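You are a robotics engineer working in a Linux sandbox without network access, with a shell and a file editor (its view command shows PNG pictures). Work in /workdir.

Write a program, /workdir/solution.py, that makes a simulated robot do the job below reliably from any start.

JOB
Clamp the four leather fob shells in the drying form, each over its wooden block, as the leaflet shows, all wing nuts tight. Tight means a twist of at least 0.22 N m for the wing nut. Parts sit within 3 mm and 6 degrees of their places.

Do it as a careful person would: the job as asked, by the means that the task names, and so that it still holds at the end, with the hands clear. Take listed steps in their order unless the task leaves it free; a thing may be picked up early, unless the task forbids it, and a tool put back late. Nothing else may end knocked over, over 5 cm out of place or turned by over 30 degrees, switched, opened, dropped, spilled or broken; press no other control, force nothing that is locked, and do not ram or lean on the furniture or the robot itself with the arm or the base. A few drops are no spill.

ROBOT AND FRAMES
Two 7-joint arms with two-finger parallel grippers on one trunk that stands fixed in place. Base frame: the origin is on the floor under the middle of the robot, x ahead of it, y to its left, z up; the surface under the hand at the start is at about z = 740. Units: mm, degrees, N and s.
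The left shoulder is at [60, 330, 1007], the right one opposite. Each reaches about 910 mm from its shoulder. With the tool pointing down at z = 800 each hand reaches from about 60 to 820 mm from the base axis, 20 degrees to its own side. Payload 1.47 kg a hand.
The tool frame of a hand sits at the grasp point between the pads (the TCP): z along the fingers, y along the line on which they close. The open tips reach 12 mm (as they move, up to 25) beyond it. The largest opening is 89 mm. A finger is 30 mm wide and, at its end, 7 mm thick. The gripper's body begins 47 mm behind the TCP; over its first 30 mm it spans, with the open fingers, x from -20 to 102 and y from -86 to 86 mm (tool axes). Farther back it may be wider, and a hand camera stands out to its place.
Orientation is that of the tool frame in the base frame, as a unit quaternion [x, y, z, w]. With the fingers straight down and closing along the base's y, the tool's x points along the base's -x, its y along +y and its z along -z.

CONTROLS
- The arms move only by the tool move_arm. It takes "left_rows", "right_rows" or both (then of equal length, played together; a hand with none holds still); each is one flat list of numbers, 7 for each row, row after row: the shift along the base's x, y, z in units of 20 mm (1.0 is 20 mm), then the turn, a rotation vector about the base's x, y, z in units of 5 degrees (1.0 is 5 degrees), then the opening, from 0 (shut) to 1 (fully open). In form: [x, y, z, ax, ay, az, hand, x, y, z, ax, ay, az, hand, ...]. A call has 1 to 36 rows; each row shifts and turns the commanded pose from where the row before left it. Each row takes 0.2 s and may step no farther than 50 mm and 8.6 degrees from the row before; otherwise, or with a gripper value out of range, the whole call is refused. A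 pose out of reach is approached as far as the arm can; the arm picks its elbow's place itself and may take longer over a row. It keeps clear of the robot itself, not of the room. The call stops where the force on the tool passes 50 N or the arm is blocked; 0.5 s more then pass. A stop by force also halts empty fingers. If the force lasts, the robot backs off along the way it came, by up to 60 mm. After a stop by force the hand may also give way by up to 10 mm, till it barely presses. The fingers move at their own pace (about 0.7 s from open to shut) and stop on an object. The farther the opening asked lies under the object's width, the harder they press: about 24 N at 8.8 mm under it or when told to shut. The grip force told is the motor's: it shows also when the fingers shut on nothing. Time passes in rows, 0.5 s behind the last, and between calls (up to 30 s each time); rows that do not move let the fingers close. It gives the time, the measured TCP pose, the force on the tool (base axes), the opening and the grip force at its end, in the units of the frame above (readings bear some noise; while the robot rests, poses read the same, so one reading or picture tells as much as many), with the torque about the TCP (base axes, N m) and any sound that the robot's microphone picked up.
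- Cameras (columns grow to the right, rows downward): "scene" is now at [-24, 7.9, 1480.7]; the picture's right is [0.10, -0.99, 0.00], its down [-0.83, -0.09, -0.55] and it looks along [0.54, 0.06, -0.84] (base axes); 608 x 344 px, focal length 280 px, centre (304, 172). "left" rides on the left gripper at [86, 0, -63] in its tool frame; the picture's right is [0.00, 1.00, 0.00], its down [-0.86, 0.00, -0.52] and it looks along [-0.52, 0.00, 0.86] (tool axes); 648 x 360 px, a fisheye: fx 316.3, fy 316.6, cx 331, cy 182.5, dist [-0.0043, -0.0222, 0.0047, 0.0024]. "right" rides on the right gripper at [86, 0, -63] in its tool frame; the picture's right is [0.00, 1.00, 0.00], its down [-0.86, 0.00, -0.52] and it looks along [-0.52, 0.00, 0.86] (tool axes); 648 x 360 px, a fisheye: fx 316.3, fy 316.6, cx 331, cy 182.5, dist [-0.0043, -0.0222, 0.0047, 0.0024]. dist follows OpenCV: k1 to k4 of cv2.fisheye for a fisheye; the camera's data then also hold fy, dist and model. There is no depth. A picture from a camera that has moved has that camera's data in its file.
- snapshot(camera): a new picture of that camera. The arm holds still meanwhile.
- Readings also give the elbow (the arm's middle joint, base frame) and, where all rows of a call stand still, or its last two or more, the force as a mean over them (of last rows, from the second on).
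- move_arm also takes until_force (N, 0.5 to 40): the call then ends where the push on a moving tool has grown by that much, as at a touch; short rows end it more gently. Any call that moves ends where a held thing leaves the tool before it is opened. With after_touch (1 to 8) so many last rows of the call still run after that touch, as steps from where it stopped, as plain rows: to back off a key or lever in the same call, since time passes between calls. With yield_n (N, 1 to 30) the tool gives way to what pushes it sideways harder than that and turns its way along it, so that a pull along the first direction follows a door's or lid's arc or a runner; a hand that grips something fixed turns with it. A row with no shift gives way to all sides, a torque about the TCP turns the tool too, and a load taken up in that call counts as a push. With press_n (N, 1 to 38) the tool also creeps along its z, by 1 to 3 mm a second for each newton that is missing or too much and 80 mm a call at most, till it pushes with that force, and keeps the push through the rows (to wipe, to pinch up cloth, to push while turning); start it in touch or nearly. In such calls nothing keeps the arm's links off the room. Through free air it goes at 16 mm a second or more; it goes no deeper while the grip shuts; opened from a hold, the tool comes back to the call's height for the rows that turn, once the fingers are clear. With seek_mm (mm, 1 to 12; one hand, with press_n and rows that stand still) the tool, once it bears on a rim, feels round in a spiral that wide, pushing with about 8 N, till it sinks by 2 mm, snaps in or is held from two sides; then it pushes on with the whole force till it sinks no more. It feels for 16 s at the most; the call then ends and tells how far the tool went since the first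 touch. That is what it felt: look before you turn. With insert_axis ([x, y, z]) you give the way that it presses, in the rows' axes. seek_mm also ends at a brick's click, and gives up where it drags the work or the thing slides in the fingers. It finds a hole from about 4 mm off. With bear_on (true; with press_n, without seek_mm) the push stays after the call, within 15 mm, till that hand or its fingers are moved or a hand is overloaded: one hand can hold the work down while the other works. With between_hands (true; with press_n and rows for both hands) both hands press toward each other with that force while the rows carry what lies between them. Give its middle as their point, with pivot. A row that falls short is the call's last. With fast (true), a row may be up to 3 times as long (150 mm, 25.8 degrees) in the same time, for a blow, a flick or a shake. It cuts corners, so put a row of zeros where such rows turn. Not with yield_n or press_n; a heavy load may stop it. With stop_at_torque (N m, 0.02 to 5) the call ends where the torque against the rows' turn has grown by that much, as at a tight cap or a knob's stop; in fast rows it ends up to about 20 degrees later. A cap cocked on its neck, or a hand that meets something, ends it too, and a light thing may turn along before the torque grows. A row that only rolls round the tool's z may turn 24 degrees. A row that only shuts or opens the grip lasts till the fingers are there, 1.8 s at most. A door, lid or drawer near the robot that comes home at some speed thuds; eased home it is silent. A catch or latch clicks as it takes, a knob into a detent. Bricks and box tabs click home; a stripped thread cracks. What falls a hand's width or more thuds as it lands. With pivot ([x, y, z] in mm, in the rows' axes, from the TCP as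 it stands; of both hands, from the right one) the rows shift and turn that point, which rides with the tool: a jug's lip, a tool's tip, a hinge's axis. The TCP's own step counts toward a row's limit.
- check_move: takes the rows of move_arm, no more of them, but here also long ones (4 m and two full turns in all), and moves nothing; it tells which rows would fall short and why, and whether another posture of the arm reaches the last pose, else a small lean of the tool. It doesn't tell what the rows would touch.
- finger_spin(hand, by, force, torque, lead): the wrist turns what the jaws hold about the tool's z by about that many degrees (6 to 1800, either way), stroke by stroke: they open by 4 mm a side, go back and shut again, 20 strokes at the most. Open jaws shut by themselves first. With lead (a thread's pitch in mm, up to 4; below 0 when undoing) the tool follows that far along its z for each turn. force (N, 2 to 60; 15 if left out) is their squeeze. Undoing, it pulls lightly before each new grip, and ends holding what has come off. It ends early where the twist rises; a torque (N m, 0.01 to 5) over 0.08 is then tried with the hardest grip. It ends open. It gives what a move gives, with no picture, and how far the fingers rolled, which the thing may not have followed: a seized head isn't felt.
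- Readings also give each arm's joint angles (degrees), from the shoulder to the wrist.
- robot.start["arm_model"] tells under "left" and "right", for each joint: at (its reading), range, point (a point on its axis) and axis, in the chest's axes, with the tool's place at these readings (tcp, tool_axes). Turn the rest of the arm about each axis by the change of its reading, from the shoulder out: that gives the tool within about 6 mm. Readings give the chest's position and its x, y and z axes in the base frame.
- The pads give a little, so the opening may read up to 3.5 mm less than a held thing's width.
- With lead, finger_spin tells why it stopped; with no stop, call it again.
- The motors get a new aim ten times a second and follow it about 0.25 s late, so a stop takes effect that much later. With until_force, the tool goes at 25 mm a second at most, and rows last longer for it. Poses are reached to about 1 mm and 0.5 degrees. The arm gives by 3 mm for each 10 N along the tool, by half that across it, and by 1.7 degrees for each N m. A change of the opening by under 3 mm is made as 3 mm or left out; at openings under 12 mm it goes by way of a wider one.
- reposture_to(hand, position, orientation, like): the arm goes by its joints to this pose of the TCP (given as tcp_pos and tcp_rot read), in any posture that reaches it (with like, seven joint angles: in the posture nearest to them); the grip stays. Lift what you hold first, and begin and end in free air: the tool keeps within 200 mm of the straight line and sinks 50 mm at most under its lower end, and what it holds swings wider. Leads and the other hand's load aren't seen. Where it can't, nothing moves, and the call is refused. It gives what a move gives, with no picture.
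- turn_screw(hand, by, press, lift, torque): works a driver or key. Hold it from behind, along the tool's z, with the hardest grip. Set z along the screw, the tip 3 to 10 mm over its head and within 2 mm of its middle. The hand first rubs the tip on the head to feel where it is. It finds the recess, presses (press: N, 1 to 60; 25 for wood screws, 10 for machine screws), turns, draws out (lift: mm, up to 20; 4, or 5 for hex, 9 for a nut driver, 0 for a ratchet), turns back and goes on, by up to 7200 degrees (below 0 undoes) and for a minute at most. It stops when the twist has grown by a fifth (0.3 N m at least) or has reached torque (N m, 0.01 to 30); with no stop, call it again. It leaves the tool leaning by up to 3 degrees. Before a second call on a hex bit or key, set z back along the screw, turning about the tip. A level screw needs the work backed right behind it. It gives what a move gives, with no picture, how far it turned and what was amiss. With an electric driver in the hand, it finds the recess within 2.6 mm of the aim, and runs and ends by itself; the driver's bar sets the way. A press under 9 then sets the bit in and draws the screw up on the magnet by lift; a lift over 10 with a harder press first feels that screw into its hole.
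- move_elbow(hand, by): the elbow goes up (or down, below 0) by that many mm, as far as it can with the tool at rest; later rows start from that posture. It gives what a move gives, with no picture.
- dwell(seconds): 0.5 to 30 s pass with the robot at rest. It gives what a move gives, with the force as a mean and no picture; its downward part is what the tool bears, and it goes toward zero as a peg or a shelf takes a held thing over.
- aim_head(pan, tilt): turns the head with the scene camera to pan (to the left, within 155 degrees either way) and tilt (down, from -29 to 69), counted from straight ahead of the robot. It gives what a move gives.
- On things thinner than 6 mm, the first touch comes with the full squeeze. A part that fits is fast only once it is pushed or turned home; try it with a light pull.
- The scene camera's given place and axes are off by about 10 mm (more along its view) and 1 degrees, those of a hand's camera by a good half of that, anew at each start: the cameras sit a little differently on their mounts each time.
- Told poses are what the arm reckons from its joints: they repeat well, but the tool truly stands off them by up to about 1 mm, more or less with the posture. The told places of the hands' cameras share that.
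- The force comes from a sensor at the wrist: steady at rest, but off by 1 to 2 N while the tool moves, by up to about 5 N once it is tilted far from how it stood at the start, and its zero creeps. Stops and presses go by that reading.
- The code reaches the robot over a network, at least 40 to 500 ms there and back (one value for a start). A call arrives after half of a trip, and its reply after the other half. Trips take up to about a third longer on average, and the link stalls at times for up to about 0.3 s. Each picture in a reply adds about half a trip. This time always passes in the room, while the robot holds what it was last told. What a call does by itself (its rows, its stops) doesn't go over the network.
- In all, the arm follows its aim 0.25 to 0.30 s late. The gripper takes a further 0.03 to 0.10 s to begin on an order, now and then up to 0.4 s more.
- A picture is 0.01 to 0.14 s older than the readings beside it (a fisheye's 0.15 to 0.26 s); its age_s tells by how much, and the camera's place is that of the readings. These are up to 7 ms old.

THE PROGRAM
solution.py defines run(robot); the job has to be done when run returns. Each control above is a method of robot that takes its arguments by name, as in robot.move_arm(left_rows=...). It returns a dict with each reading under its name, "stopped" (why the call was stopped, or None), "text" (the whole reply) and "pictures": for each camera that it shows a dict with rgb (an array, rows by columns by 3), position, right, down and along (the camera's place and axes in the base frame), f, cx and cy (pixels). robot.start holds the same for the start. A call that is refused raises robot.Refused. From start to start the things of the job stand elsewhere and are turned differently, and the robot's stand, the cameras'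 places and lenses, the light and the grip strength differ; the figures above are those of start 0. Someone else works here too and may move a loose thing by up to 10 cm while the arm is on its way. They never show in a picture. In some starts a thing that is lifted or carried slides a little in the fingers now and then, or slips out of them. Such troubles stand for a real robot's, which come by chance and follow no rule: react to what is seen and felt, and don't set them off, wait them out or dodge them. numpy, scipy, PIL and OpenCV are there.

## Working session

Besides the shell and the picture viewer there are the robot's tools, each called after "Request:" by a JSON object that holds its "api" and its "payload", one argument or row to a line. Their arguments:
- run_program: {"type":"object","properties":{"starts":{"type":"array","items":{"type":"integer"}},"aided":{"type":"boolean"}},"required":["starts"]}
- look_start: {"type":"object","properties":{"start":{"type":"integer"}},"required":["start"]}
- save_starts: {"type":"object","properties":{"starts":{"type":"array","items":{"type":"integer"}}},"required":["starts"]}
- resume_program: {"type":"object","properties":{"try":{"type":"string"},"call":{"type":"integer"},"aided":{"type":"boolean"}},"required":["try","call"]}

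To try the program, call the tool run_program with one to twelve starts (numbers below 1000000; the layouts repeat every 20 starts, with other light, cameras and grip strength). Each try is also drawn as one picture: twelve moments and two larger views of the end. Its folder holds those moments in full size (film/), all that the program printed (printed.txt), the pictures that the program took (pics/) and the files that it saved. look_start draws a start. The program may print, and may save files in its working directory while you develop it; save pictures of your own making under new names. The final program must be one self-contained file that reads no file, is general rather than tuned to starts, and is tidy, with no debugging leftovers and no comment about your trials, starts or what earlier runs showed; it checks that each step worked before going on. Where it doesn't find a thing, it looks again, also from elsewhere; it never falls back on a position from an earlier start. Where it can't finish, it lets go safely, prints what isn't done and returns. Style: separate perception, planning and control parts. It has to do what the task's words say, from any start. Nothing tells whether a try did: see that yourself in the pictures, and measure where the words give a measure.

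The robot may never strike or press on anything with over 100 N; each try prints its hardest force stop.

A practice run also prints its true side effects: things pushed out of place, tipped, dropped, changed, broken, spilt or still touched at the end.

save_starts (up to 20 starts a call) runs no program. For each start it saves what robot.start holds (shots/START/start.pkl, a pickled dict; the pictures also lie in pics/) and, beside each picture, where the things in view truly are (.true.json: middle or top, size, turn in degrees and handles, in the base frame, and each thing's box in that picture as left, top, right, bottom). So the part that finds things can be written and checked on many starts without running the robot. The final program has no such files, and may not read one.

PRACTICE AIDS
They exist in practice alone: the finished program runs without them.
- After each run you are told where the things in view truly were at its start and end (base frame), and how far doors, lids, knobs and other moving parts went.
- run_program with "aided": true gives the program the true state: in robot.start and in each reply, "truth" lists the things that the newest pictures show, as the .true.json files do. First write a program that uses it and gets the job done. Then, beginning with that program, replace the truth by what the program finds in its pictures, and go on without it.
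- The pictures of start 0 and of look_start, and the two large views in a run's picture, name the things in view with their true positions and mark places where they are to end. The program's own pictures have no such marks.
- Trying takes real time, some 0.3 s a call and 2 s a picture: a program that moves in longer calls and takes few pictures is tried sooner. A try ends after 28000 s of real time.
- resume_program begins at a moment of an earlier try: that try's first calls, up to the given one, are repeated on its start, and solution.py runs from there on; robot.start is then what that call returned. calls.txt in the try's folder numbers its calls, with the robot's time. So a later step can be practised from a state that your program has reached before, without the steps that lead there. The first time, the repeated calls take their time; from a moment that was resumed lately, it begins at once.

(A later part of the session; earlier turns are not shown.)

```bash
cd /workdir; cat src/d_planning.py
```

```text
# ======================================================================================
# Planning: where there is room, how a part is held, and the way there
# ======================================================================================

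SIDES = {"left": 1, "right": -1}
OTHER = {"left": "right", "right": "left"}
SHOULDER = {side: np.array([60.0, 330.0 * sign, 1007.0]) for side, sign in SIDES.items()}
UPPER_ARM, FOREARM, WRIST_OFFSET, HAND_LENGTH, PEDESTAL_RADIUS = 297.7, 351.2, 76.0, 247.0, 85.0
WRIST_POINTS = box((-45, 45), (-45, 45), (-62, 0), 45)
FINGERS_DOWN = np.diag([1.0, -1.0, -1.0])
WALL_HEIGHT = 2000.0
UPRIGHT = 35  # A part that is tilted less than this stands on its foot.
LEAN_RANGE = (-20, 85)
DETOUR = 60.0  # The cost of putting a part down to take it anew.
ROW_SHIFT, ROW_TURN = 45.0, 8.0


def hand_pose(place, facing, lean=0.0):
    """Fingers down, with the camera on the side `facing`. A lean swings the fingers to that side."""
    return pose(place, turn(Z, facing) @ FINGERS_DOWN @ turn(Y, lean))


def facing_of(tool):
    return azimuth(tool[:3, 1]) + 90


def bearing(side, place):
    return azimuth(np.asarray(place)[:2] - SHOULDER[side][:2])


def twist_of(side, tool):
    """How far the hand is turned from facing away from its shoulder."""
    return wrap(facing_of(tool) - bearing(side, tool[:3, 3]))


def posture(side, tool):
    """With the elbow up: how near the arm is to its limits of reach, bend and roll (1 is at them), and its wrist."""
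    along = tool[:3, 2]
    root = tool[:3, 3] - HAND_LENGTH * along - SHOULDER[side]
    offset = unit(root * (1, 1, 0))
    for _ in range(4):
        wrist = root - WRIST_OFFSET * offset
        stretch = norm(wrist)
        cosine = (FOREARM ** 2 + stretch ** 2 - UPPER_ARM ** 2) / (2 * FOREARM * stretch)
        slope = np.arcsin(wrist[2] / stretch) - np.arccos(min(cosine, 1)) - np.radians(12.75)
        forearm = unit(wrist * (1, 1, 0)) * np.cos(slope) + Z * np.sin(slope)
        offset = unit(forearm - along * (forearm @ along))
    bend, roll = angle_between(forearm, along), azimuth(offset @ tool[:3, :3]) * SIDES[side]
    loads = [(stretch - 560) / 78, (220 - stretch) / 95, (45 - bend) / 27, (roll - 90) / 78, (-roll - 90) / 62]
    return np.maximum(loads, 0), SHOULDER[side] + wrist


@dataclass
class Hold:
    """A part between the fingers: its pose in the tool frame, its width there, and where it lay."""

    shape: Shape
    grip: np.ndarray
    width: float
    origin: np.ndarray

    def tool_for(self, T):
        return T @ inverse(self.grip)

    @property
    def points(self):
        return carry(self.grip, box(*zip(self.shape.points.min(0), self.shape.points.max(0)), 10))

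    @property
    def depth(self):
        """How far the fingertips reach past the part's nearest point."""
        return fingertip(self.width) - carry(self.grip, self.shape.points)[:, 2].min()

    @property
    def upright(self):
        """Whether the part stands about upright when the fingers point down."""
        return angle_between(self.grip[:3, 2], -Z) < UPRIGHT

    def put_down_leans(self):
        """Leans of the hand at which the part, let go, ends upright, or else on its side, or else as it is.

        Yields the detours that are then needed in all, and the leans with their costs.
        """
        up = self.grip[:3, 2]
        righting = (np.degrees(np.arctan2(up[0], -up[2])) + 110) % 360 - 110
        for detours, wanted, slack in ((1, righting, self.shape.topple), (2, righting - 90, 20)):
            leans = np.unique(np.clip(wanted - np.linspace(0, slack, 5), *LEAN_RANGE))
            leans = [(lean, 8 * ((wanted - lean) / slack) ** 2) for lean in leans if abs(wanted - lean) < slack + 0.1]
            if leans and abs(up[1]) < 0.5:
                yield detours, leans
        yield 3, [(0.0, 0.0)]


class World:
    """What is known of the table and the things on it."""

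    def __init__(self):
        self.table = TABLE_HEIGHT
        self.grid = Grid((-150, -1100), (1400, 1100), 3.0)
        self.ground = np.full((self.grid.rows, self.grid.columns), UNKNOWN_HEIGHT, np.float32)
        self.walls = np.zeros_like(self.ground)
        self.corners = self.base = self.leaflet = None
        self.parking = {}  # For each side, where its hand waits while the other one works.
        self.loose = []  # Sightings of the parts that are yet to be fitted.
        self.fitted = {}  # For each filled place, its part's pose in the base's frame.

    def open_places(self, shape):
        return [place for place in PLACES if place.shape is shape and place not in self.fitted]

    def fitted_things(self):
        return [(place.shape, self.base @ T) for place, T in self.fitted.items()]

    def things(self, without=None):
        large = [(shape, T) for shape, T in ((BASE, self.base), (LEAFLET, self.leaflet)) if T is not None]
        return large + self.fitted_things() + [(s.shape, s.pose) for s in self.loose if s is not without]

    def fence_in(self, corners):
        """Take all beyond the table's sides and far edge for a wall, and mark the arms' pedestals."""
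        self.corners, self.walls = corners.astype(np.float32), np.zeros_like(self.ground)
        normals = edge_normals(corners)
        normals *= np.sign(((corners - corners.mean(0)) * normals).sum(1, keepdims=True))
        places = self.grid.all_places(0)[..., :2]
        for corner, normal in zip(corners, normals):
            if normal[0] > normals[:, 0].min():
                self.walls[(places - corner) @ normal > -10] = WALL_HEIGHT
        for shoulder in SHOULDER.values():
            self.walls[np.linalg.norm(places - shoulder[:2], axis=2) < PEDESTAL_RADIUS] = WALL_HEIGHT

    def map_ground(self, view):
        heights, known = ground_heights(view, self.grid, self.table, self.things())
        sight = self.grid.all_places(self.table) - view.eye
        known &= np.linalg.norm(sight[..., :2], axis=2) < -1.7 * sight[..., 2]
        self.ground[known] = heights[known]

    def note(self, sightings):
        """Take in newly seen loose parts. Of two accounts of one spot, the clearer stays."""
        fitted = [Sighting(shape, T) for shape, T in self.fitted_things()]
        new = [s for s in sightings if not any(s.shape is f.shape and norm(s.centre - f.centre) < 6 for f in fitted)]
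        on_table = [s for s in new if cv2.pointPolygonTest(self.corners, s.centre[:2].tolist(), True) > -15]
        self.loose = distinct(on_table + self.loose)

    def forget(self, part):
        self.loose = [s for s in self.loose if s is not part]

    def vacate(self, part):
        """Note that a loose part has been picked up, which leaves the ground under it bare."""
        self.forget(part)
        height = BOARD_HEIGHT * (part.shape.bottom(part.pose) > self.table + BOARD_HEIGHT / 2)
        bare = np.zeros_like(self.ground)
        fill_hull(bare, self.grid.pixels(carry(part.pose, part.shape.points)), 1)
        self.ground[bare > 0] = height

    def over_form(self, point):
        return np.all(np.abs(carry(inverse(self.base), point)[:2]) < BASE.points.max(0)[:2])

    @property
    def form_top(self):
        """The middle of the base's top face, or of the frame's once that is on."""
        return self.base[:3, 3] + Z * FRAME_TOP * (STEPS["frame"][0] in self.fitted)


class Relief:
    """The heights of all that a hand might meet: `close` for the fingers, `wide` with a margin all round."""

    def __init__(self, world, without=None):
        self.world, self.grid = world, world.grid
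        things = np.zeros_like(world.ground)
        bodies = [carry(T, body) for shape, T in world.things(without) for body in shape.bodies]
        for body in sorted(bodies, key=lambda points: points[:, 2].max()):
            fill_hull(things, self.grid.pixels(body), float(body[:, 2].max() - world.table))
        boards = np.minimum(world.ground, BOARD_HEIGHT)
        self.close = world.table + np.maximum(cv2.dilate(things, round_kernel(3)), boards)
        self.wide = world.table + cv2.dilate(np.maximum.reduce([things, world.ground, world.walls]), round_kernel(7))

    def heights_under(self, points, heights):
        cells = np.clip(np.round(self.grid.pixels(points)).astype(int), 0, (self.grid.columns - 1, self.grid.rows - 1))
        return heights[cells[..., 1], cells[..., 0]]

    def room(self, points, heights):
        return (points[:, 2] - self.heights_under(points, heights)).min()

    def arm_room(self, tool, wrist, more_points=np.zeros((0, 3))):
        points = np.vstack([carry(tool, HAND_POINTS), carry(tool, more_points), wrist + WRIST_POINTS])
        return self.room(points, self.wide)

    def crowds(self, side, tool, wrist):
        """Whether the hand comes near the other arm, which is parked over the line from its shoulder to its hand."""
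        other = OTHER[side]
        parked = np.linspace(SHOULDER[other], self.world.parking[other][:3, 3], 10)[:, None, :2]
        hand = np.array([tool[:3, 3], carry(tool, (0, 0, -HAND_LENGTH)), wrist])[:, :2]
        distances = np.linalg.norm(parked - hand, axis=2)
        return distances.min() < 220 or distances[0, 0] < 280 or SIDES[side] * tool[1, 3] < -230

    def cost(self, side, tool):
        """How awkward the pose is for the arm; infinite if it is out of reach or there is no room for the hand."""
        loads, wrist = posture(side, tool)
        room = self.arm_room(tool, wrist) if loads.max() <= 1 and not self.crowds(side, tool, wrist) else -1
        return loads.sum() + 20 * np.sum(loads ** 5) + max(25 - room, 0) / 3 if room >= 0 else np.inf

    def free_spots(self, radius, spacing=14):
        """Places on the mat with nothing within the radius."""
        distance = cv2.distanceTransform((self.wide <= self.world.table).astype(np.uint8), cv2.DIST_L2, 3)
        rows, columns = np.nonzero(distance[::spacing, ::spacing] * self.grid.cell > radius)
        return self.grid.places(np.c_[columns, rows] * spacing)


def cheapest(options):
    """Of tuples that begin with a cost, the cheapest that is possible, or None."""
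    return min((option for option in options if option[0] < np.inf), key=lambda option: option[0], default=None)


def rows_between(a, b):
    step = difference(b, a)
    return int(np.ceil(max(norm(step[:3]) / ROW_SHIFT, norm(step[3:]) / ROW_TURN)))


def blend(side, start, goal):
    """Poses from start to goal that keep off the shoulder and never wind the wrist through its limit."""
    ends = (start, goal)
    twists = np.array([twist_of(side, T) for T in ends])
    leans = np.array([to_rotvec(hand_pose(0, facing_of(T))[:3, :3].T @ T[:3, :3]) for T in ends])
    inner = min(280, *(norm(T[:2, 3] - SHOULDER[side][:2]) for T in ends))
    turned = abs(twists[1] - twists[0] + wrap(bearing(side, goal[:3, 3]) - bearing(side, start[:3, 3])))
    count = max(rows_between(start, goal), int(np.hypot(turned, norm(leans[1] - leans[0])) / ROW_TURN + 1))
    poses = []
    for share in np.linspace(0, 1, count + 1):
        weights = np.array([1 - share, share])
        place = weights @ [start[:3, 3], goal[:3, 3]]
        outward = (place - SHOULDER[side]) * (1, 1, 0)
        place += unit(outward) * max(inner - norm(outward), 0)
        poses.append(hand_pose(place, bearing(side, place) + weights @ twists) @ pose(0, from_rotvec(weights @ leans)))
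    return poses


def drawn_in(side, tool, by):
    """The pose with the fingers straight down, nearer to the shoulder by that much."""
    outward = (tool[:3, 3] - SHOULDER[side]) * (1, 1, 0)
    return hand_pose(tool[:3, 3] - unit(outward) * min(by, norm(outward) - 280), facing_of(tool))


def route(side, start, goal, carried, relief, margin=15.0):
    """Poses that take the tool and the carried points up, across and down again."""
    allowed = max(1.05, *(posture(side, T)[0].max() for T in (start, goal)))
    ceiling = max(start[2, 3], goal[2, 3], relief.world.table + 260)
    options = []
    for by in (None, 0, 120, 260):
        stations = [start, goal] if by is None else [start, drawn_in(side, start, by), drawn_in(side, goal, by), goal]
        way = [T for a, b in zip(stations, stations[1:]) for T in blend(side, a, b)]
        needs = np.array([T[2, 3] + margin - relief.arm_room(T, posture(side, T)[1], carried) for T in way])
        level = needs[needs <= ceiling].max(initial=0)
        way = [shifted(T, Z * max(level - T[2, 3], 0)) for T in way]
        faults = np.sum(needs > ceiling) + sum(posture(side, T)[0].max() > allowed for T in way)
        options.append((100 * faults + len(way) + level / 20, way))
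    way = cheapest(options)[1]
    rise = way[:1] * 2 if rows_between(start, way[0]) and way[0][2, 3] > start[2, 3] + 2 else []
    descent = [way[-1], goal] if way[-1][2, 3] > goal[2, 3] + 2 else [goal]
    return rise + way[1:-1] + (way[-1:] if len(descent) > 1 else []) + descent


def parking(side, relief):
    """A pose that leaves the form and the scene camera's view free."""
    headings = SIDES[side] * np.arange(25, -6, -10)
    poses = [hand_pose((*(SHOULDER[side] + 350 * heading_vector(h))[:2], 980), h) for h in headings]
    beside = box((-60, 60), (-130, 130), (0, 0), 20)
    return next((T for T in poses if relief.room(carry(T, beside), relief.wide) > 0), poses[-1])


def clear_of_table(side, tool, world):
    """A pose over all things, from which the arm can swing to its parking place."""
    heading = min(bearing(side, tool[:3, 3]), bearing(side, world.parking[side][:3, 3]), key=lambda h: SIDES[side] * h)
    place = SHOULDER[side] + np.clip(norm((tool[:3, 3] - SHOULDER[side])[:2]), 380, 520) * heading_vector(heading)
    return hand_pose((*place[:2], world.table + 190), heading + twist_of(side, tool))


def aimed(target, distance, facing, lean):
    """The tool's pose when its camera looks at the target from that distance."""
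    camera = hand_pose(0, facing, lean) @ CAMERA_MOUNT
    return hand_pose(np.asarray(target) - camera[:3, 3] - distance * camera[:3, 2], facing, lean)


def viewpoint(side, relief, target, distance, facing, lean=0.0):
    """Cost and pose for a look at the target, as near to the facing and lean as is easy, or None."""
    options = []
    for turned, leaned in itertools.product(range(-180, 180, 30), (0, 15, -15, 30, 45)):
        tool = aimed(target, distance, facing + turned, lean + leaned)
        fingers_free = relief.room(carry(tool, finger_points(FULL_GAP)), relief.wide) > 10
        options.append((relief.cost(side, tool) + abs(turned) / 20 + abs(leaned) / 4 if fingers_free else np.inf, tool))
    return cheapest(options)


def side_step(side, relief, tool, distance=75.0):
    """A pose beside this one for a second look."""
    steps = [tool[:3, :3] @ direction * (1, 1, 0) for direction in (Y, -Y, (Y - X) / 1.4, (-Y - X) / 1.4)]
    poses = [shifted(tool, distance * step) for step in steps]
    return (cheapest((relief.cost(side, T) + k / 2, T) for k, T in enumerate(poses)) or (0, tool))[1]


@dataclass
class Grasp:
    side: str
    tool: np.ndarray
    hold: Hold
    opening: float
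    cost: float
    cramped: float  # The share of the cost that comes from things under the fingers.
    detours: int = 0


@dataclass
class Drag:
    """A slide of a part under the tips of the shut fingers."""

    side: str
    tool: np.ndarray
    shift: np.ndarray
    cramped: float  # As that of the grasp which it makes possible.


def pinch(part, approach, height, ahead, lean):
    """The tool's pose and the part's width, for fingers that go along the approach's z to a height over the foot."""
    local = carry(inverse(approach) @ part.pose, part.shape.points)
    depth = local[:, 2].max() - height
    between = local[(np.abs(local[:, 0] - ahead) < 15) & (local[:, 2] < depth), 1]
    width, middle = np.ptp(between), (between.min() + between.max()) / 2
    tip = pose((ahead, middle, depth - 5 * abs(np.sin(np.radians(lean)))), turn(Y, lean))
    return approach @ tip @ pose((10 * np.sign(lean), 0, -fingertip(width))), width


def holds(part):
    """Cost, tool pose and width for each way to take the part so that it sits firmly between the pads."""
    shape, T = part.shape, part.pose
    standing = tilt(T) < (10 if shape is WASHER else UPRIGHT)
    if shape in (FRAME, WASHER):
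        styles = [(0, 0, 0), (0, 25, 14), (0, -18, 14)] if shape is WASHER else [(0, 0, 0)]
    elif standing:
        styles = [(0, 0, 0), (0.35, 0, 10), (-0.35, 0, 10), (0, 25, 14), (0, -18, 14)]
    else:
        styles = [(0.8 if tilt(T) < 135 else 0, 0, 0), (0.4, -30, 18), (0, 0, 14), (0, 25, 14)]
    closings = [(T[:3, :3] @ heading_vector(heading), cost) for heading, cost in shape.closings]
    if shape in (NUT, WASHER) and not standing:
        closings = [(unit(T[:3, 0] * (1, 1, 0) if shape is NUT else np.cross(Z, T[:3, 2])), 0)]
    elif UPRIGHT <= tilt(T) < 135:
        closings.append((unit(T[:3, 2] * (1, 1, 0)), 10))
    height = shape.grip_height + FLANGE * (shape.dome is not None) if standing else 0.5
    for (across, cost), sign, (offset, lean, more) in itertools.product(closings, (1, -1), styles):
        if abs(across[2]) < 0.6:
            down = -T[:3, 2] if standing else unit(across * across[2] - Z)
            axes = np.column_stack([np.cross(sign * across, down), sign * across, down])
            approach = pose(carry(T, shape.waist if standing else shape.middle), axes)
            length = np.ptp(carry(T, shape.points) @ axes[:, 0])
            yield cost + more, *pinch(part, approach, height, offset * length / 2, lean)


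def plan_placing(side, hold, place, relief, bias=lambda side, tool: 0):
    """Cost and pose in the base's frame for putting the held part straight into its place, or None."""
    if not hold.upright:
        return None
    tools = [hold.tool_for(relief.world.base @ T) for T in place.poses()]
    return cheapest((relief.cost(side, tool) + bias(side, tool), T) for tool, T in zip(tools, place.poses()))


def stand_off(place, tool):
    """From where a held part is lined up with its place, so that it hides little of what guides it."""
    behind = 12 * heading_vector(facing_of(tool)) if place.on_stud else 90 * X * (place.shape is FRAME)
    return Z * (place.entry + 20) - behind


def possible_grasps(part, ways, relief, bias):
    """The ways of holding the part that an arm can carry out, cheapest first. The relief leaves the part out."""
    grasps = []
    for (cost, tool, width), side in itertools.product(ways, SIDES):
        cost += relief.cost(side, tool) + bias(side, tool) if width < FULL_GAP - 8 else np.inf
        if cost < np.inf:
            hold = Hold(part.shape, inverse(tool) @ part.pose, width, part.pose)
            openings = np.minimum(width + np.array([16, 12, 8]), FULL_GAP)
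            lost = np.maximum([-relief.room(carry(tool, finger_points(gap)), relief.close) for gap in openings], 0)
            cramped = (0, 2, 4) + 0.7 * lost + 4 * np.maximum(lost - 5, 0) + 20 * np.minimum(lost / hold.depth, 1) ** 2
            grasps.append(Grasp(side, tool, hold, openings[cramped.argmin()], cost + cramped.min(), cramped.min()))
    return sorted(grasps, key=lambda grasp: grasp.cost)


def plan_grasp(part, place, relief, bias=lambda side, tool: 0):
    """The best way to take the part for this place, or None."""
    best = None
    for grasp in possible_grasps(part, holds(part), relief, bias):
        if best is None or grasp.cost < best.cost:
            placing = plan_placing(grasp.side, grasp.hold, place, relief)
            grasp.detours = 0 if placing else next(grasp.hold.put_down_leans())[0]
            grasp.cost += placing[0] if placing else DETOUR * grasp.detours
            best = grasp if best is None or grasp.cost < best.cost else best
    return best


def plan_drag(part, place, relief, bias):
    """How to slide an awkwardly lying part to where it is more easily taken, or None."""
    points = carry(part.pose, part.shape.points)
    top = np.r_[part.centre[:2], points[:, 2].max()]
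    core = (points[::5] + part.centre) / 2
    level = min(relief.heights_under(top, relief.close), points[:, 2].min() + 4)
    ends = []
    for heading, distance in itertools.product(range(0, 360, 15), (20, 32, 45)):
        shift = distance * heading_vector(heading)
        track = relief.heights_under(core + np.linspace(0, shift, 10)[:, None], relief.close) - level
        grasp = track.min() > -BOARD_HEIGHT - 1 and plan_grasp(part.moved(shift), place, relief)
        if grasp:
            ends.append((grasp.cost + distance / 5 + 60 * np.maximum(track, 0).mean(), shift, grasp.cramped))
    for _, shift, cramped in sorted(ends, key=lambda end: end[0])[:6]:
        options = []
        for side, facing, lean in itertools.product(SIDES, range(0, 360, 15), (0, 25, -20)):
            tool = hand_pose(top, facing, lean) @ pose((13 * np.sign(lean), 0, -fingertip(0)))
            way = [shifted(tool, share * shift) for share in (0, 0.5, 1)]
            lost = max(2 - relief.room(carry(T, finger_points(0)), relief.close) for T in way)
            cost = max(relief.cost(side, T) for T in way) + bias(side, tool) if lost < 8 else np.inf
            options.append((cost + 3 * max(lost, 0) + abs(lean) / 3, Drag(side, tool, shift, cramped)))
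        if cheapest(options):
            return cheapest(options)[1]
    return None


def run_up(tool, gap, least, relief):
    """The pose, at least so far back along the fingers, from which they have to feel their way in."""
    starts = [tool @ pose((0, 0, -back)) for back in np.arange(least, least + 45, 3)]
    return next((T for T in starts if relief.room(carry(T, finger_points(gap)), relief.close) > 2), starts[-1])


def settled(shape, T, level):
    """How a part that is let go in this pose comes to lie."""
    up = T[:3, 2]
    lies = Z if tilt(T) < shape.topple + 1 else -Z if tilt(T) > 135 else unit(up * (1, 1, 0))
    return shape.resting(swing(up, lies) @ T[:3, :3], level, shape.centre(T))


def put_down_spots(side, tool, hold, relief):
    """Points of free mat within the hand's reach, near to it and to the form; failing that, where the part lay."""
    world, shape = relief.world, hold.shape
    for spare in (22, 8):
        spots = [spot for spot in at_height(relief.free_spots(shape.radius + spare), world.table)
                 if relief.cost(side, hand_pose(spot + 30 * Z, bearing(side, spot))) < np.inf]
        if len(spots) >= 3:
            return sorted(spots, key=lambda spot: norm(spot - tool[:3, 3]) + norm(spot - world.base[:3, 3]))[:40]
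    return spots + [np.r_[shape.centre(hold.origin)[:2], shape.bottom(hold.origin)]]


def plan_put_down(side, tool, hold, place, relief):
    """The tool's pose for setting the held part down, so that it can be taken better, or None."""
    world, shape, fingers = relief.world, hold.shape, finger_points(hold.width)
    spots, plans = put_down_spots(side, tool, hold, relief), []
    for detours, leans in hold.put_down_leans():
        options = []
        for (lean, cost), spot, twist in itertools.product(leans, spots, range(-140, 141, 20)):
            turned = hand_pose(0, bearing(side, spot) + twist, lean) @ hold.grip
            goal = hold.tool_for(shape.resting(turned[:3, :3], spot[2], spot))
            drop = max(spot[2] - carry(goal, fingers)[:, 2].min(), 0)
            if shape is not NUT:  # That one would tumble.
                drop = max(spot[2] + 8 - carry(goal, HAND_POINTS)[:, 2].min(), drop)
            goal = shifted(goal, Z * drop)
            way = (apart(goal, tool) + apart(goal, world.base)) / 150 + abs(twist - twist_of(side, tool)) / 90
            options.append((relief.cost(side, goal) + cost + drop + way, goal))
        for rank, (cost, goal) in enumerate(sorted(options, key=lambda option: option[0])[:120]):
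            if cost == np.inf or (rank > 15 and plans and cheapest(plans)[0] < DETOUR * detours):
                break
            grasp = plan_grasp(Sighting(shape, settled(shape, goal @ hold.grip, world.table)), place, relief)
            plans.append((cost + (grasp.cost if grasp else 5 * DETOUR), goal))
        if plans and cheapest(plans)[0] < DETOUR * detours:
            break
    return cheapest(plans)[1] if plans else None


@dataclass
class NutGrip:
    """A way to hold a wing nut on its stud."""

    facing: float  # Of the hand, from the line of the wings.
    width: float
    height: float  # Of the fingertips over the base.


BY_TIPS = NutGrip(90, WING_SPAN, WASHER_TOP + HUB_HEIGHT)
BY_FLATS = NutGrip(0, WING_THICKNESS + 1, STUD_HEIGHT + 2)


def turning_pose(stud, facing, grip=BY_TIPS):
    """The hand on a wing nut; `stud` is the stud's point in the base's top face."""
    return hand_pose(stud + Z * (grip.height + fingertip(grip.width)), facing)


def plan_strokes(place, relief, bias=lambda side, tool: 0):
    """Cost, side and the facing at which the half turns of a wing nut end, or None."""
    stud = carry(relief.world.base, place.pose[:3, 3] * (1, 1, 0))
    options = []
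    for side, twist in itertools.product(SIDES, range(-150, -29, 20)):
        sweep = [turning_pose(stud, bearing(side, stud) + twist + more) for more in range(0, 181, 20)]
        options.append((max(relief.cost(side, T) for T in sweep) + bias(side, sweep[0]), side, facing_of(sweep[0])))
    return cheapest(options)


def plan_pull(world):
    """How far the base has to come toward the robot so that the hands can work at all of its studs."""
    for distance in range(0, 41, 5):
        moved = copy.copy(world)
        moved.base = shifted(world.base, -X * distance)
        relief = Relief(moved)
        plans = [plan_strokes(place, relief) for place in STEPS["wing nuts"]]
        if all(plan and plan[0] < 6 for plan in plans):
            break
    return distance
```

```bash
cd /workdir; cat src/e_control.py; sed -n 1,330p src/f_job.py
```

```text
# ======================================================================================
# Control: the moves of one arm
# ======================================================================================

STILL = np.zeros(6)
FASTEST_ROLL = 22.5  # Degrees a row.
CONTACT_FORCE = 10.0  # More than the load and the sensor's error can account for.


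class Setback(Exception):
    """A step did not go as planned, but may be tried again."""


class Shortfall(Setback):
    """An arm could not follow its way in the posture that it had."""


class Impasse(Exception):
    """The job cannot go on."""


class Arm:
    """One arm with its hand and camera."""

    def __init__(self, robot, side):
        self.robot, self.side, self.optics = robot, side, Optics()
        self.hold, self.opening = None, FULL_GAP
        self.offset = STILL  # From the told pose to the one that the camera's data give.
        self._read(robot.start)

    def _read(self, reply):
        names = ("tcp_pos", "tcp_rot", "finger_gap", "ft_force", "ft_torque", "elbow")
        place, rotation, self.gap, self.force, self.torque, self.elbow = (reply[f"{self.side}_{n}"] for n in names)
        self.told = pose(place, Rotation.from_quat(rotation).as_matrix())

    @property
    def pose(self):
        return nudged(self.told, self.offset)

    def _call(self, control, **arguments):
        """Tells why the call was stopped, or None."""
        try:
            reply = getattr(self.robot, control)(**arguments)
        except self.robot.Refused as refusal:
            raise Setback(f"the {self.side} arm refused a move: {refusal}") from refusal
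        self._read(reply)
        if self.hold and self.gap < 2:
            name, self.hold = self.hold.shape.name, None
            raise Setback(f"the {name} slipped out of the fingers")
        return reply["stopped"]

    def _play(self, steps, **options):
        opening = min(self.opening / FULL_GAP, 1)
        rows = [float(number) for step in steps for number in (*step[:3] / 20, *step[3:] / 5, opening)]
        return self._call("move_arm", **{self.side + "_rows": rows}, **options)

    @property
    def carried(self):
        """Points of the fingers and of what they hold, in the tool frame."""
        if self.hold:
            return np.vstack([finger_points(self.gap), self.hold.points])
        return np.vstack([finger_points(self.gap), finger_points(self.opening)])

    def reposture(self, goal):
        """Go to a pose that faces away from the shoulder, with the elbow up and the wrist unwound."""
        shoulder_turn = -SIDES[self.side] * bearing(self.side, goal[:3, 3])
        self._call("reposture_to", hand=self.side, position=goal[:3, 3].tolist(),
                   orientation=Rotation.from_matrix(goal[:3, :3]).as_quat().tolist(),
                   like=[shoulder_turn, -14, 0, 129, 0, 65, 0])

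    def raise_elbow(self):
        """Bring the elbow back over the arm if it has wandered aside, where it costs reach and might meet a wall."""
        wrist = posture(self.side, self.pose)[1] - SHOULDER[self.side]
        if abs((self.elbow - SHOULDER[self.side]) @ unit(np.cross(Z, wrist))) > 55:
            self._call("move_elbow", hand=self.side, by=150)

    def follow(self, poses, within=3.0):
        """Go through the poses in free air, and come to rest within so many mm and degrees of the last."""
        for _ in range(3):
            steps = []
            for start, goal in zip([self.pose] + poses, poses):
                count = max(rows_between(start, goal), 1)
                steps += [difference(goal, start) / count] * count
            for leg in np.array_split(steps + [STILL], len(steps) // 14 + 1):
                stopped = self._play(leg)
                if norm(self.force) > CONTACT_FORCE:
                    raise Setback(f"the {self.side} hand met something on its way")
                if len(leg) > 5:
                    self.raise_elbow()
                if stopped:
                    raise (Shortfall if "blocked" in stopped else Setback)(f"the {self.side} arm was {stopped}")
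            poses = poses[-1:]
            miss = np.linalg.norm(difference(poses[0], self.pose).reshape(2, 3), axis=1).max()
            if miss < within or miss > 25:
                break
        if miss > within + 2:
            raise Shortfall(f"the {self.side} arm fell short")

    def rise(self, height):
        start = self.pose
        self.follow([shifted(start, Z * up) for up in np.linspace(0, height, int(height / 15) + 2)[1:]], within=10)

    def feel(self, goal, force):
        """Go slowly to the goal. Tells whether a touch ended the move first."""
        step = difference(goal, self.pose)
        count = min(int(max(norm(step[:3]), norm(step[3:])) / 3 + 1), 36)
        return self._play([step / count] * count, until_force=force) is not None

    def bear_down(self, force, **options):
        self._play([STILL] * 2, press_n=force, insert_axis=[0, 0, -1], **options)

    def wipe(self, shift, force):
        """Go sideways while bearing down."""
        count = int(norm(shift) / 3 + 1)
        self._play([STILL] * 3 + [np.r_[shift / count, 0, 0, 0]] * count, press_n=force, insert_axis=[0, 0, -1])

    def grip(self, width):
        """Close the fingers on something of this width, or fail."""
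        self.open(0)
        if abs(self.gap - width) > 4.5:
            raise Setback(f"the fingers closed to {self.gap:.0f} mm, not {width:.0f} mm")

    def open(self, gap):
        self.hold, self.opening = None, gap
        self._play([STILL])

    def roll(self, degrees, pace=FASTEST_ROLL, sink=0.0, **options):
        """Turn about the upright tool's axis. Tells whether the move was stopped."""
        count = int(np.clip(np.ceil(abs(degrees) / pace), 1, 36))
        axis = -self.pose[:3, 2]
        return self._play([np.r_[-sink * Z, degrees * axis] / count] * count, **options) is not None

    def strain(self, degrees):
        """Turn a little against what is held, and rest. Gives the torque about the upright axis."""
        self._play([np.r_[0, 0, 0, -degrees * self.pose[:3, 2]], STILL, STILL])
        return self.torque[2]

    def look(self):
        view = View(self.robot.snapshot(camera=self.side)["pictures"][self.side], self.optics, self.gap)
        self.offset = difference(view.tool, self.told)
        return view


# ======================================================================================
# The job
# ======================================================================================

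FRAME_PLACE, NUT_PLACES = STEPS["frame"][0], STEPS["wing nuts"]
SNUG, TIGHT = 0.12, 0.37  # N m. Each nut is taken well past the 0.22 asked for, as its neighbours relieve it.
NUT_STIFFNESS, GRIP_STIFFNESS = 0.011, 0.06  # N m gained in a degree while a seated nut turns, and while it stands.
SLACK = 0.8  # Left under each wing nut until all four are on, since one alone would lever the frame up.
THREADED = STUD_HEIGHT - LEAD_IN - 2.5  # A wing nut lower than this cannot come off its stud.
ATTEMPTS = 16


class Workplace:
    """Moves the arms about the table, and keeps what is known of it up to date."""

    def __init__(self, robot):
        self.robot, self.world, self.head = robot, World(), Optics()
        self.arms = {side: Arm(robot, side) for side in SIDES}
        self.arm = None  # The arm that is out over the table. The other one is parked.
        self.doubts = []  # Points at which a close look found no part.

    def use(self, side):
        if self.arm and self.arm.side != side:
            self.park()
        self.arm = self.arms[side]
        return self.arm

    def move(self, goal, within):
        arm = self.arm
        arm.follow(route(arm.side, arm.pose, goal, arm.carried, Relief(self.world)), within)

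    def park(self):
        """Take the arm out of the way. It swings by its joints, which keeps its elbow off a wall beside the table."""
        arm, goal = self.arm, self.world.parking[self.arm.side]
        if rows_between(arm.pose, goal) > 1:
            retry(lambda: self.move(clear_of_table(arm.side, arm.pose, self.world), 15), 3)
            try:
                arm.reposture(goal)
            except Setback:
                self.move(goal, 15)

    def travel(self, goal, within=3.0):
        try:
            self.move(goal, within)
        except Shortfall:
            self.park()
            self.move(goal, within)

    def effort(self, side, tool):
        """The cost of getting a hand to this pose."""
        if side == self.arm.side:
            return abs(twist_of(side, tool) - twist_of(side, self.arm.pose)) / 90
        return np.inf if self.arm.hold else 4.0

    def look_at(self, target, distance, lean, facing=None, sides=tuple(SIDES)):
        """A view of the target from the hand that gets there most easily."""
        relief, options = Relief(self.world), []
        for side in sides:
            wanted = facing_of(self.arms[side].pose) if facing is None else facing
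            cost, tool = viewpoint(side, relief, target, distance, wanted, lean) or (np.inf, None)
            options.append((cost + self.effort(side, tool) if tool is not None else cost, side, tool))
        if not cheapest(options):
            raise Setback("no hand can look there")
        _, side, tool = cheapest(options)
        arm = self.use(side)
        arm.opening = arm.opening if arm.hold else FULL_GAP
        self.travel(tool, within=15)
        return arm.look()

    def set_up(self):
        world = self.world
        corners = table_corners(View(self.robot.start["pictures"]["scene"], self.head), world.grid, world.table)
        if corners is not None:
            world.fence_in(corners)
        self.stow()
        self.overlook()
        self.stow()
        for side in ("right", "left"):
            self.use(side)
            retry(self.calibrate, 3)
            retry(self.locate_form, 3)
            for aside in (150, 300, 450):
                self.survey(carry(world.base, (-SIDES[side] * aside, -60, 0)), SMALL_PARTS, any_side=False)

    def stow(self):
        """Choose where the hands wait, as far as the walls are known, and bring both there."""
        for side, arm in self.arms.items():
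            self.world.parking[side] = parking(side, Relief(self.world))
            arm.reposture(self.world.parking[side])

    def overlook(self):
        """Find the table, the frame, the base and the leaflet with the head's camera."""
        world = self.world
        for pan, tilt_down in ((0, 52), (15, 45), (-15, 45), (0, 62), (0, 38)):
            self.robot.aim_head(pan=pan, tilt=tilt_down)
            view = View(self.robot.snapshot(camera="scene")["pictures"]["scene"], self.head)
            middle = (500, 0, world.table)
            frame = find_large(FRAME, view, middle, 450)
            base = frame and find_large(BASE, view, middle, 450, [(FRAME, frame.pose)])
            leaflet = base and find_large(LEAFLET, view, base.pose[:3, 3] + (250, 0, -BASE_THICKNESS), 350,
                                          [(FRAME, frame.pose), (BASE, base.pose)], (-40, 41), (25, 25, 3, 0.1, 1, 6))
            if leaflet:
                world.loose = [frame]
                world.leaflet = level_pose(*leaflet.pose[:2, 3], world.table, azimuth(leaflet.pose[:3, 0]))
                world.base = BASE.twin_nearest(base.pose, level_pose(0, 0, 0, -90))
                world.fence_in(table_corners(view, world.grid, world.table))
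                world.map_ground(view)
                return
        raise Impasse("the drying form, its frame and the leaflet were not all found")

    def calibrate(self):
        """Learn how the hand's camera sits from four views of the frame, and the frame's height from a touch."""
        arm, world = self.arm, self.world
        arm.optics.correction = np.eye(4)
        frame = next(part for part in world.loose if part.shape is FRAME)
        views, seen = [], []
        for twist, lean, along in ((-100, 10, 0), (-30, -5, 70), (40, 25, -70), (110, 5, 0)):
            target = carry(frame.pose, (along, 0, FRAME_THICKNESS))
            views.append(self.look_at(target, 215, lean, bearing(arm.side, target) + twist, [arm.side]))
            found = find_large(FRAME, views[-1], (*frame.pose[:2, 3], world.table), 130, spread=(20, 20, 5, 1, 1, 6))
            if found is None:
                raise Setback("the frame was not seen")
            seen.append(found.pose)
            frame.pose = level_pose(*found.pose[:2, 3], world.table, azimuth(found.pose[:3, 0]))
        frame.pose = calibrate(views, seen, frame.pose, 3.0).pose
        world.table = self.touch(frame.pose) - FRAME_THICKNESS
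        result = calibrate(views, [frame.pose] * 4, shifted(frame.pose, Z * (world.table - frame.pose[2, 3])), 0.02)
        if result.quality < 0.6:
            raise Setback("the views of the frame do not agree")
        frame.pose = result.pose

    def touch(self, frame):
        """The height of the frame's top, felt with shut fingers at its nearer end."""
        arm = self.arm
        spot = min(carry(frame, [(x, 0, FRAME_THICKNESS) for x in (-101, 101)]),
                   key=lambda point: abs(norm((point - SHOULDER[arm.side])[:2]) - 450))
        tool = hand_pose(spot + Z * fingertip(0), bearing(arm.side, spot) + 60)
        arm.opening = 0
        self.travel(shifted(tool, 14 * Z))
        if not arm.feel(shifted(tool, -8 * Z), 4):
            raise Setback("the frame was not felt")
        arm.bear_down(4)
        height = arm.pose[2, 3] - fingertip(0)
        arm.rise(20)
        return height

    def held_covers(self):
        hold = self.arm.hold
        return [(hold.shape, self.arm.pose @ hold.grip)] if hold else []

    def stud_covers(self, shape):
        """A washer is the one part of which the studs hide much."""
        return [(FITTINGS, self.world.base)] if shape is WASHER else []

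    def track_form(self, view, span=0):
        """Bring the form's pose up to date from a close view, or from a full one if it may have moved by a span.

        Tells whether it was seen.
        """
        world = self.world
        framed = FRAME_PLACE in world.fitted
        shape, local = (FRAME, world.fitted[FRAME_PLACE]) if framed else (BASE, np.eye(4))
        covers = self.held_covers() + [(s, T) for s, T in world.fitted_things() if not framed or s in (WASHER, NUT)]
        guess = shifted(world.base, Z * (world.table + BASE_THICKNESS - world.base[2, 3])) @ local
        seen = fit(shape, guess, [view], (3, 3, 0.3, 0.01, 0.01, 1.5), covers=covers)
        if seen.quality < 0.7 and span:
            foot = (*guess[:2, 3], shape.bottom(guess))
            found = find_large(shape, view, foot, span, self.held_covers(), spread=(20, 20, 0.3, 0.01, 0.01, 6))
            seen = found and fit(shape, shape.twin_nearest(found.pose, guess), [view], (3, 3, 0.3, 0.01, 0.01, 1.5),
                                 covers=self.held_covers())
        if seen and seen.quality >= 0.5:
            world.base = (seen.pose if span else tempered(seen, guess, view, covers)) @ inverse(local)
            return True
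        return False

    def locate_form(self):
        """Look down on the whole form and at the leaflet behind it."""
        world = self.world
        for distance in (260, 340):
            view = self.look_at(world.base[:3, 3], distance, 15, sides=[self.arm.side])
            if self.track_form(view, span=140):
                world.leaflet = refit_leaflet(world.leaflet, view, self.held_covers() + [(BASE, world.base)])
                if not self.arm.hold:
                    world.map_ground(view)
                return view
        raise Setback("the form was not seen")

    def survey(self, target, shapes, any_side=True, distance=320):
        """Look for loose parts round the target, on the table and on the form."""
        world = self.world
        outward = np.copysign(90, target[1] - world.base[1, 3])
        try:
            view = self.look_at((*target[:2], world.table), distance, 18, facing=outward)
        except Setback:
            return
        large = [(shape, T) for shape, T in world.things() if shape in (BASE, FRAME, LEAFLET)]
        world.note(spot(shapes, view, (*target[:2], world.table + BOARD_HEIGHT / 2), 0.75 * distance, large, any_side))
        if any_side and norm(target[:2] - world.base[:2, 3]) < 200:
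            covers = [(FITTINGS, world.base), (LEAFLET, world.leaflet)]
            found = spot(shapes, view, world.form_top, 140, covers, on_table=False)
            world.note([part for part in found if world.over_form(part.centre)])
        world.map_ground(view)

    def find(self, place, near):
        """A loose part for the place. The table is looked over, from `near` outward, until enough of them are known."""
        world, shape = self.world, place.shape
        wanted = len(world.open_places(shape))
        targets = [carry(world.base, (x, y, 0)) for x in range(-500, 501, 200) for y in (-200, 0, 200)]
        for target in sorted(targets + [world.base[:3, 3]], key=lambda point: norm((point - near)[:2])):
            if sum(part.shape is shape and part.merit > 0.57 for part in world.loose) >= wanted:
                break
            self.survey(target, [shape])
        parts = [part for part in world.loose if part.shape is shape]
        if not parts:
            raise Impasse(f"no {shape.name} was found")

        def remoteness(part):
            way = -500 if apart(part.pose, world.base @ place.pose) < 10 else apart(part.pose, world.base)
            return way + 3000 * max(0.7 - part.merit, 0) + 200 * self.doubts_about(part)

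        return min(parts, key=remoteness)

    def doubts_about(self, part):
        return sum(norm((point - part.centre)[:2]) < 20 for point in self.doubts)


def retry(step, attempts):
    for left in reversed(range(attempts)):
        try:
            return step()
        except Setback:
            if not left:
                raise


class Job(Workplace):
    """The steps of the leaflet, each one checked."""

    def __init__(self, robot):
        super().__init__(robot)
        self.failed_grasps = []
        self.tight = set()

    def do(self):
        self.set_up()
        retry(self.draw_base_near, 3)
        for step in ("blocks", "shells", "frame", "washers"):
            self.complete(STEPS[step])
        for place in NUT_PLACES:
            self.install(place)
        self.tighten()

    def complete(self, places):
        """Fill the places, and look them over."""
        for _ in range(3):
            for place in places:
                self.install(place)
            view = retry(self.locate_form, 3)
            if all([self.confirm(place, view) for place in places]):
                return
        raise Impasse(f"one {places[0].shape.name} does not stay in its place")

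    def draw_base_near(self):
        """Where a stud is out of reach, take the base by two pins and slide it toward the robot."""
        world, distance = self.world, plan_pull(self.world)
        if distance < 10:
            return
        pins = [carry(SEATS[k][1], (x, 0, 0)) for k, x in ((0, -PIN_OFFSET["oval"]), (3, PIN_OFFSET["square"]))]
        span = norm(pins[0] - pins[1]) + 2 * PIN_RADIUS
        self.locate_form()
        tool = world.base @ hand_pose(np.mean(pins, axis=0) + Z * (3 + fingertip(span)), 90)
        arm = self.use(min(SIDES, key=lambda side: Relief(world).cost(side, tool) + self.effort(side, tool)))
        arm.opening = span + 9
        try:
            self.travel(shifted(tool, 14 * Z))
            arm.feel(tool, 5)
            arm.grip(span)
            arm.feel(shifted(arm.pose, -X * distance), 35)
        finally:
            world.base = shifted(world.base, (arm.pose - tool)[:3, 3] * (1, 1, 0))
            self.let_go()
        self.locate_form()

    def install(self, place):
        """Get a part into the place, trying anew after each setback."""
        world, near = self.world, self.world.base[:3, 3]
        for _ in range(ATTEMPTS):
            try:
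                if place not in world.fitted:
                    self.fetch(self.find(place, near), place)
                if place in world.fitted:
                    if place.shape is NUT and world.fitted[place][2, 3] > WASHER_TOP + 3 * SLACK:
                        self.screw(place, WASHER_TOP + SLACK)
                    return
            except Setback as setback:
                print(f"Trying again, as {setback}.")
                near = self.arm.pose[:3, 3]
                self.recover(place)
        raise Impasse(f"one {place.shape.name} could not be fitted")

    def fetch(self, part, place):
        """Take the part and fit it, or set it down so that it can be taken better."""
        part = self.examine(part, place)
        if part is None or part.shape is not place.shape:
            return
        for other in self.world.open_places(part.shape):
            home = self.home_of(part, other)
            if home is not None:
                self.world.forget(part)
                self.world.fitted[other] = home
                return
        way = self.choose_way(part, place)
        if isinstance(way, Drag):
            self.drag(part, way)
            return
        self.take(part, way)
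        if way.detours:
            self.put_down(place)
        else:
            self.insert(place)

    def choose_way(self, part, place):
        """A grasp for the part, or a drag first where it lies awkwardly."""
        relief = Relief(self.world, without=part)
        failed = [T for T in self.failed_grasps if norm(T[:2, 3] - part.centre[:2]) < 25]

        def bias(side, tool):
            return self.effort(side, tool) + 25 * sum(rows_between(tool, T) <= 1 for T in failed)
```

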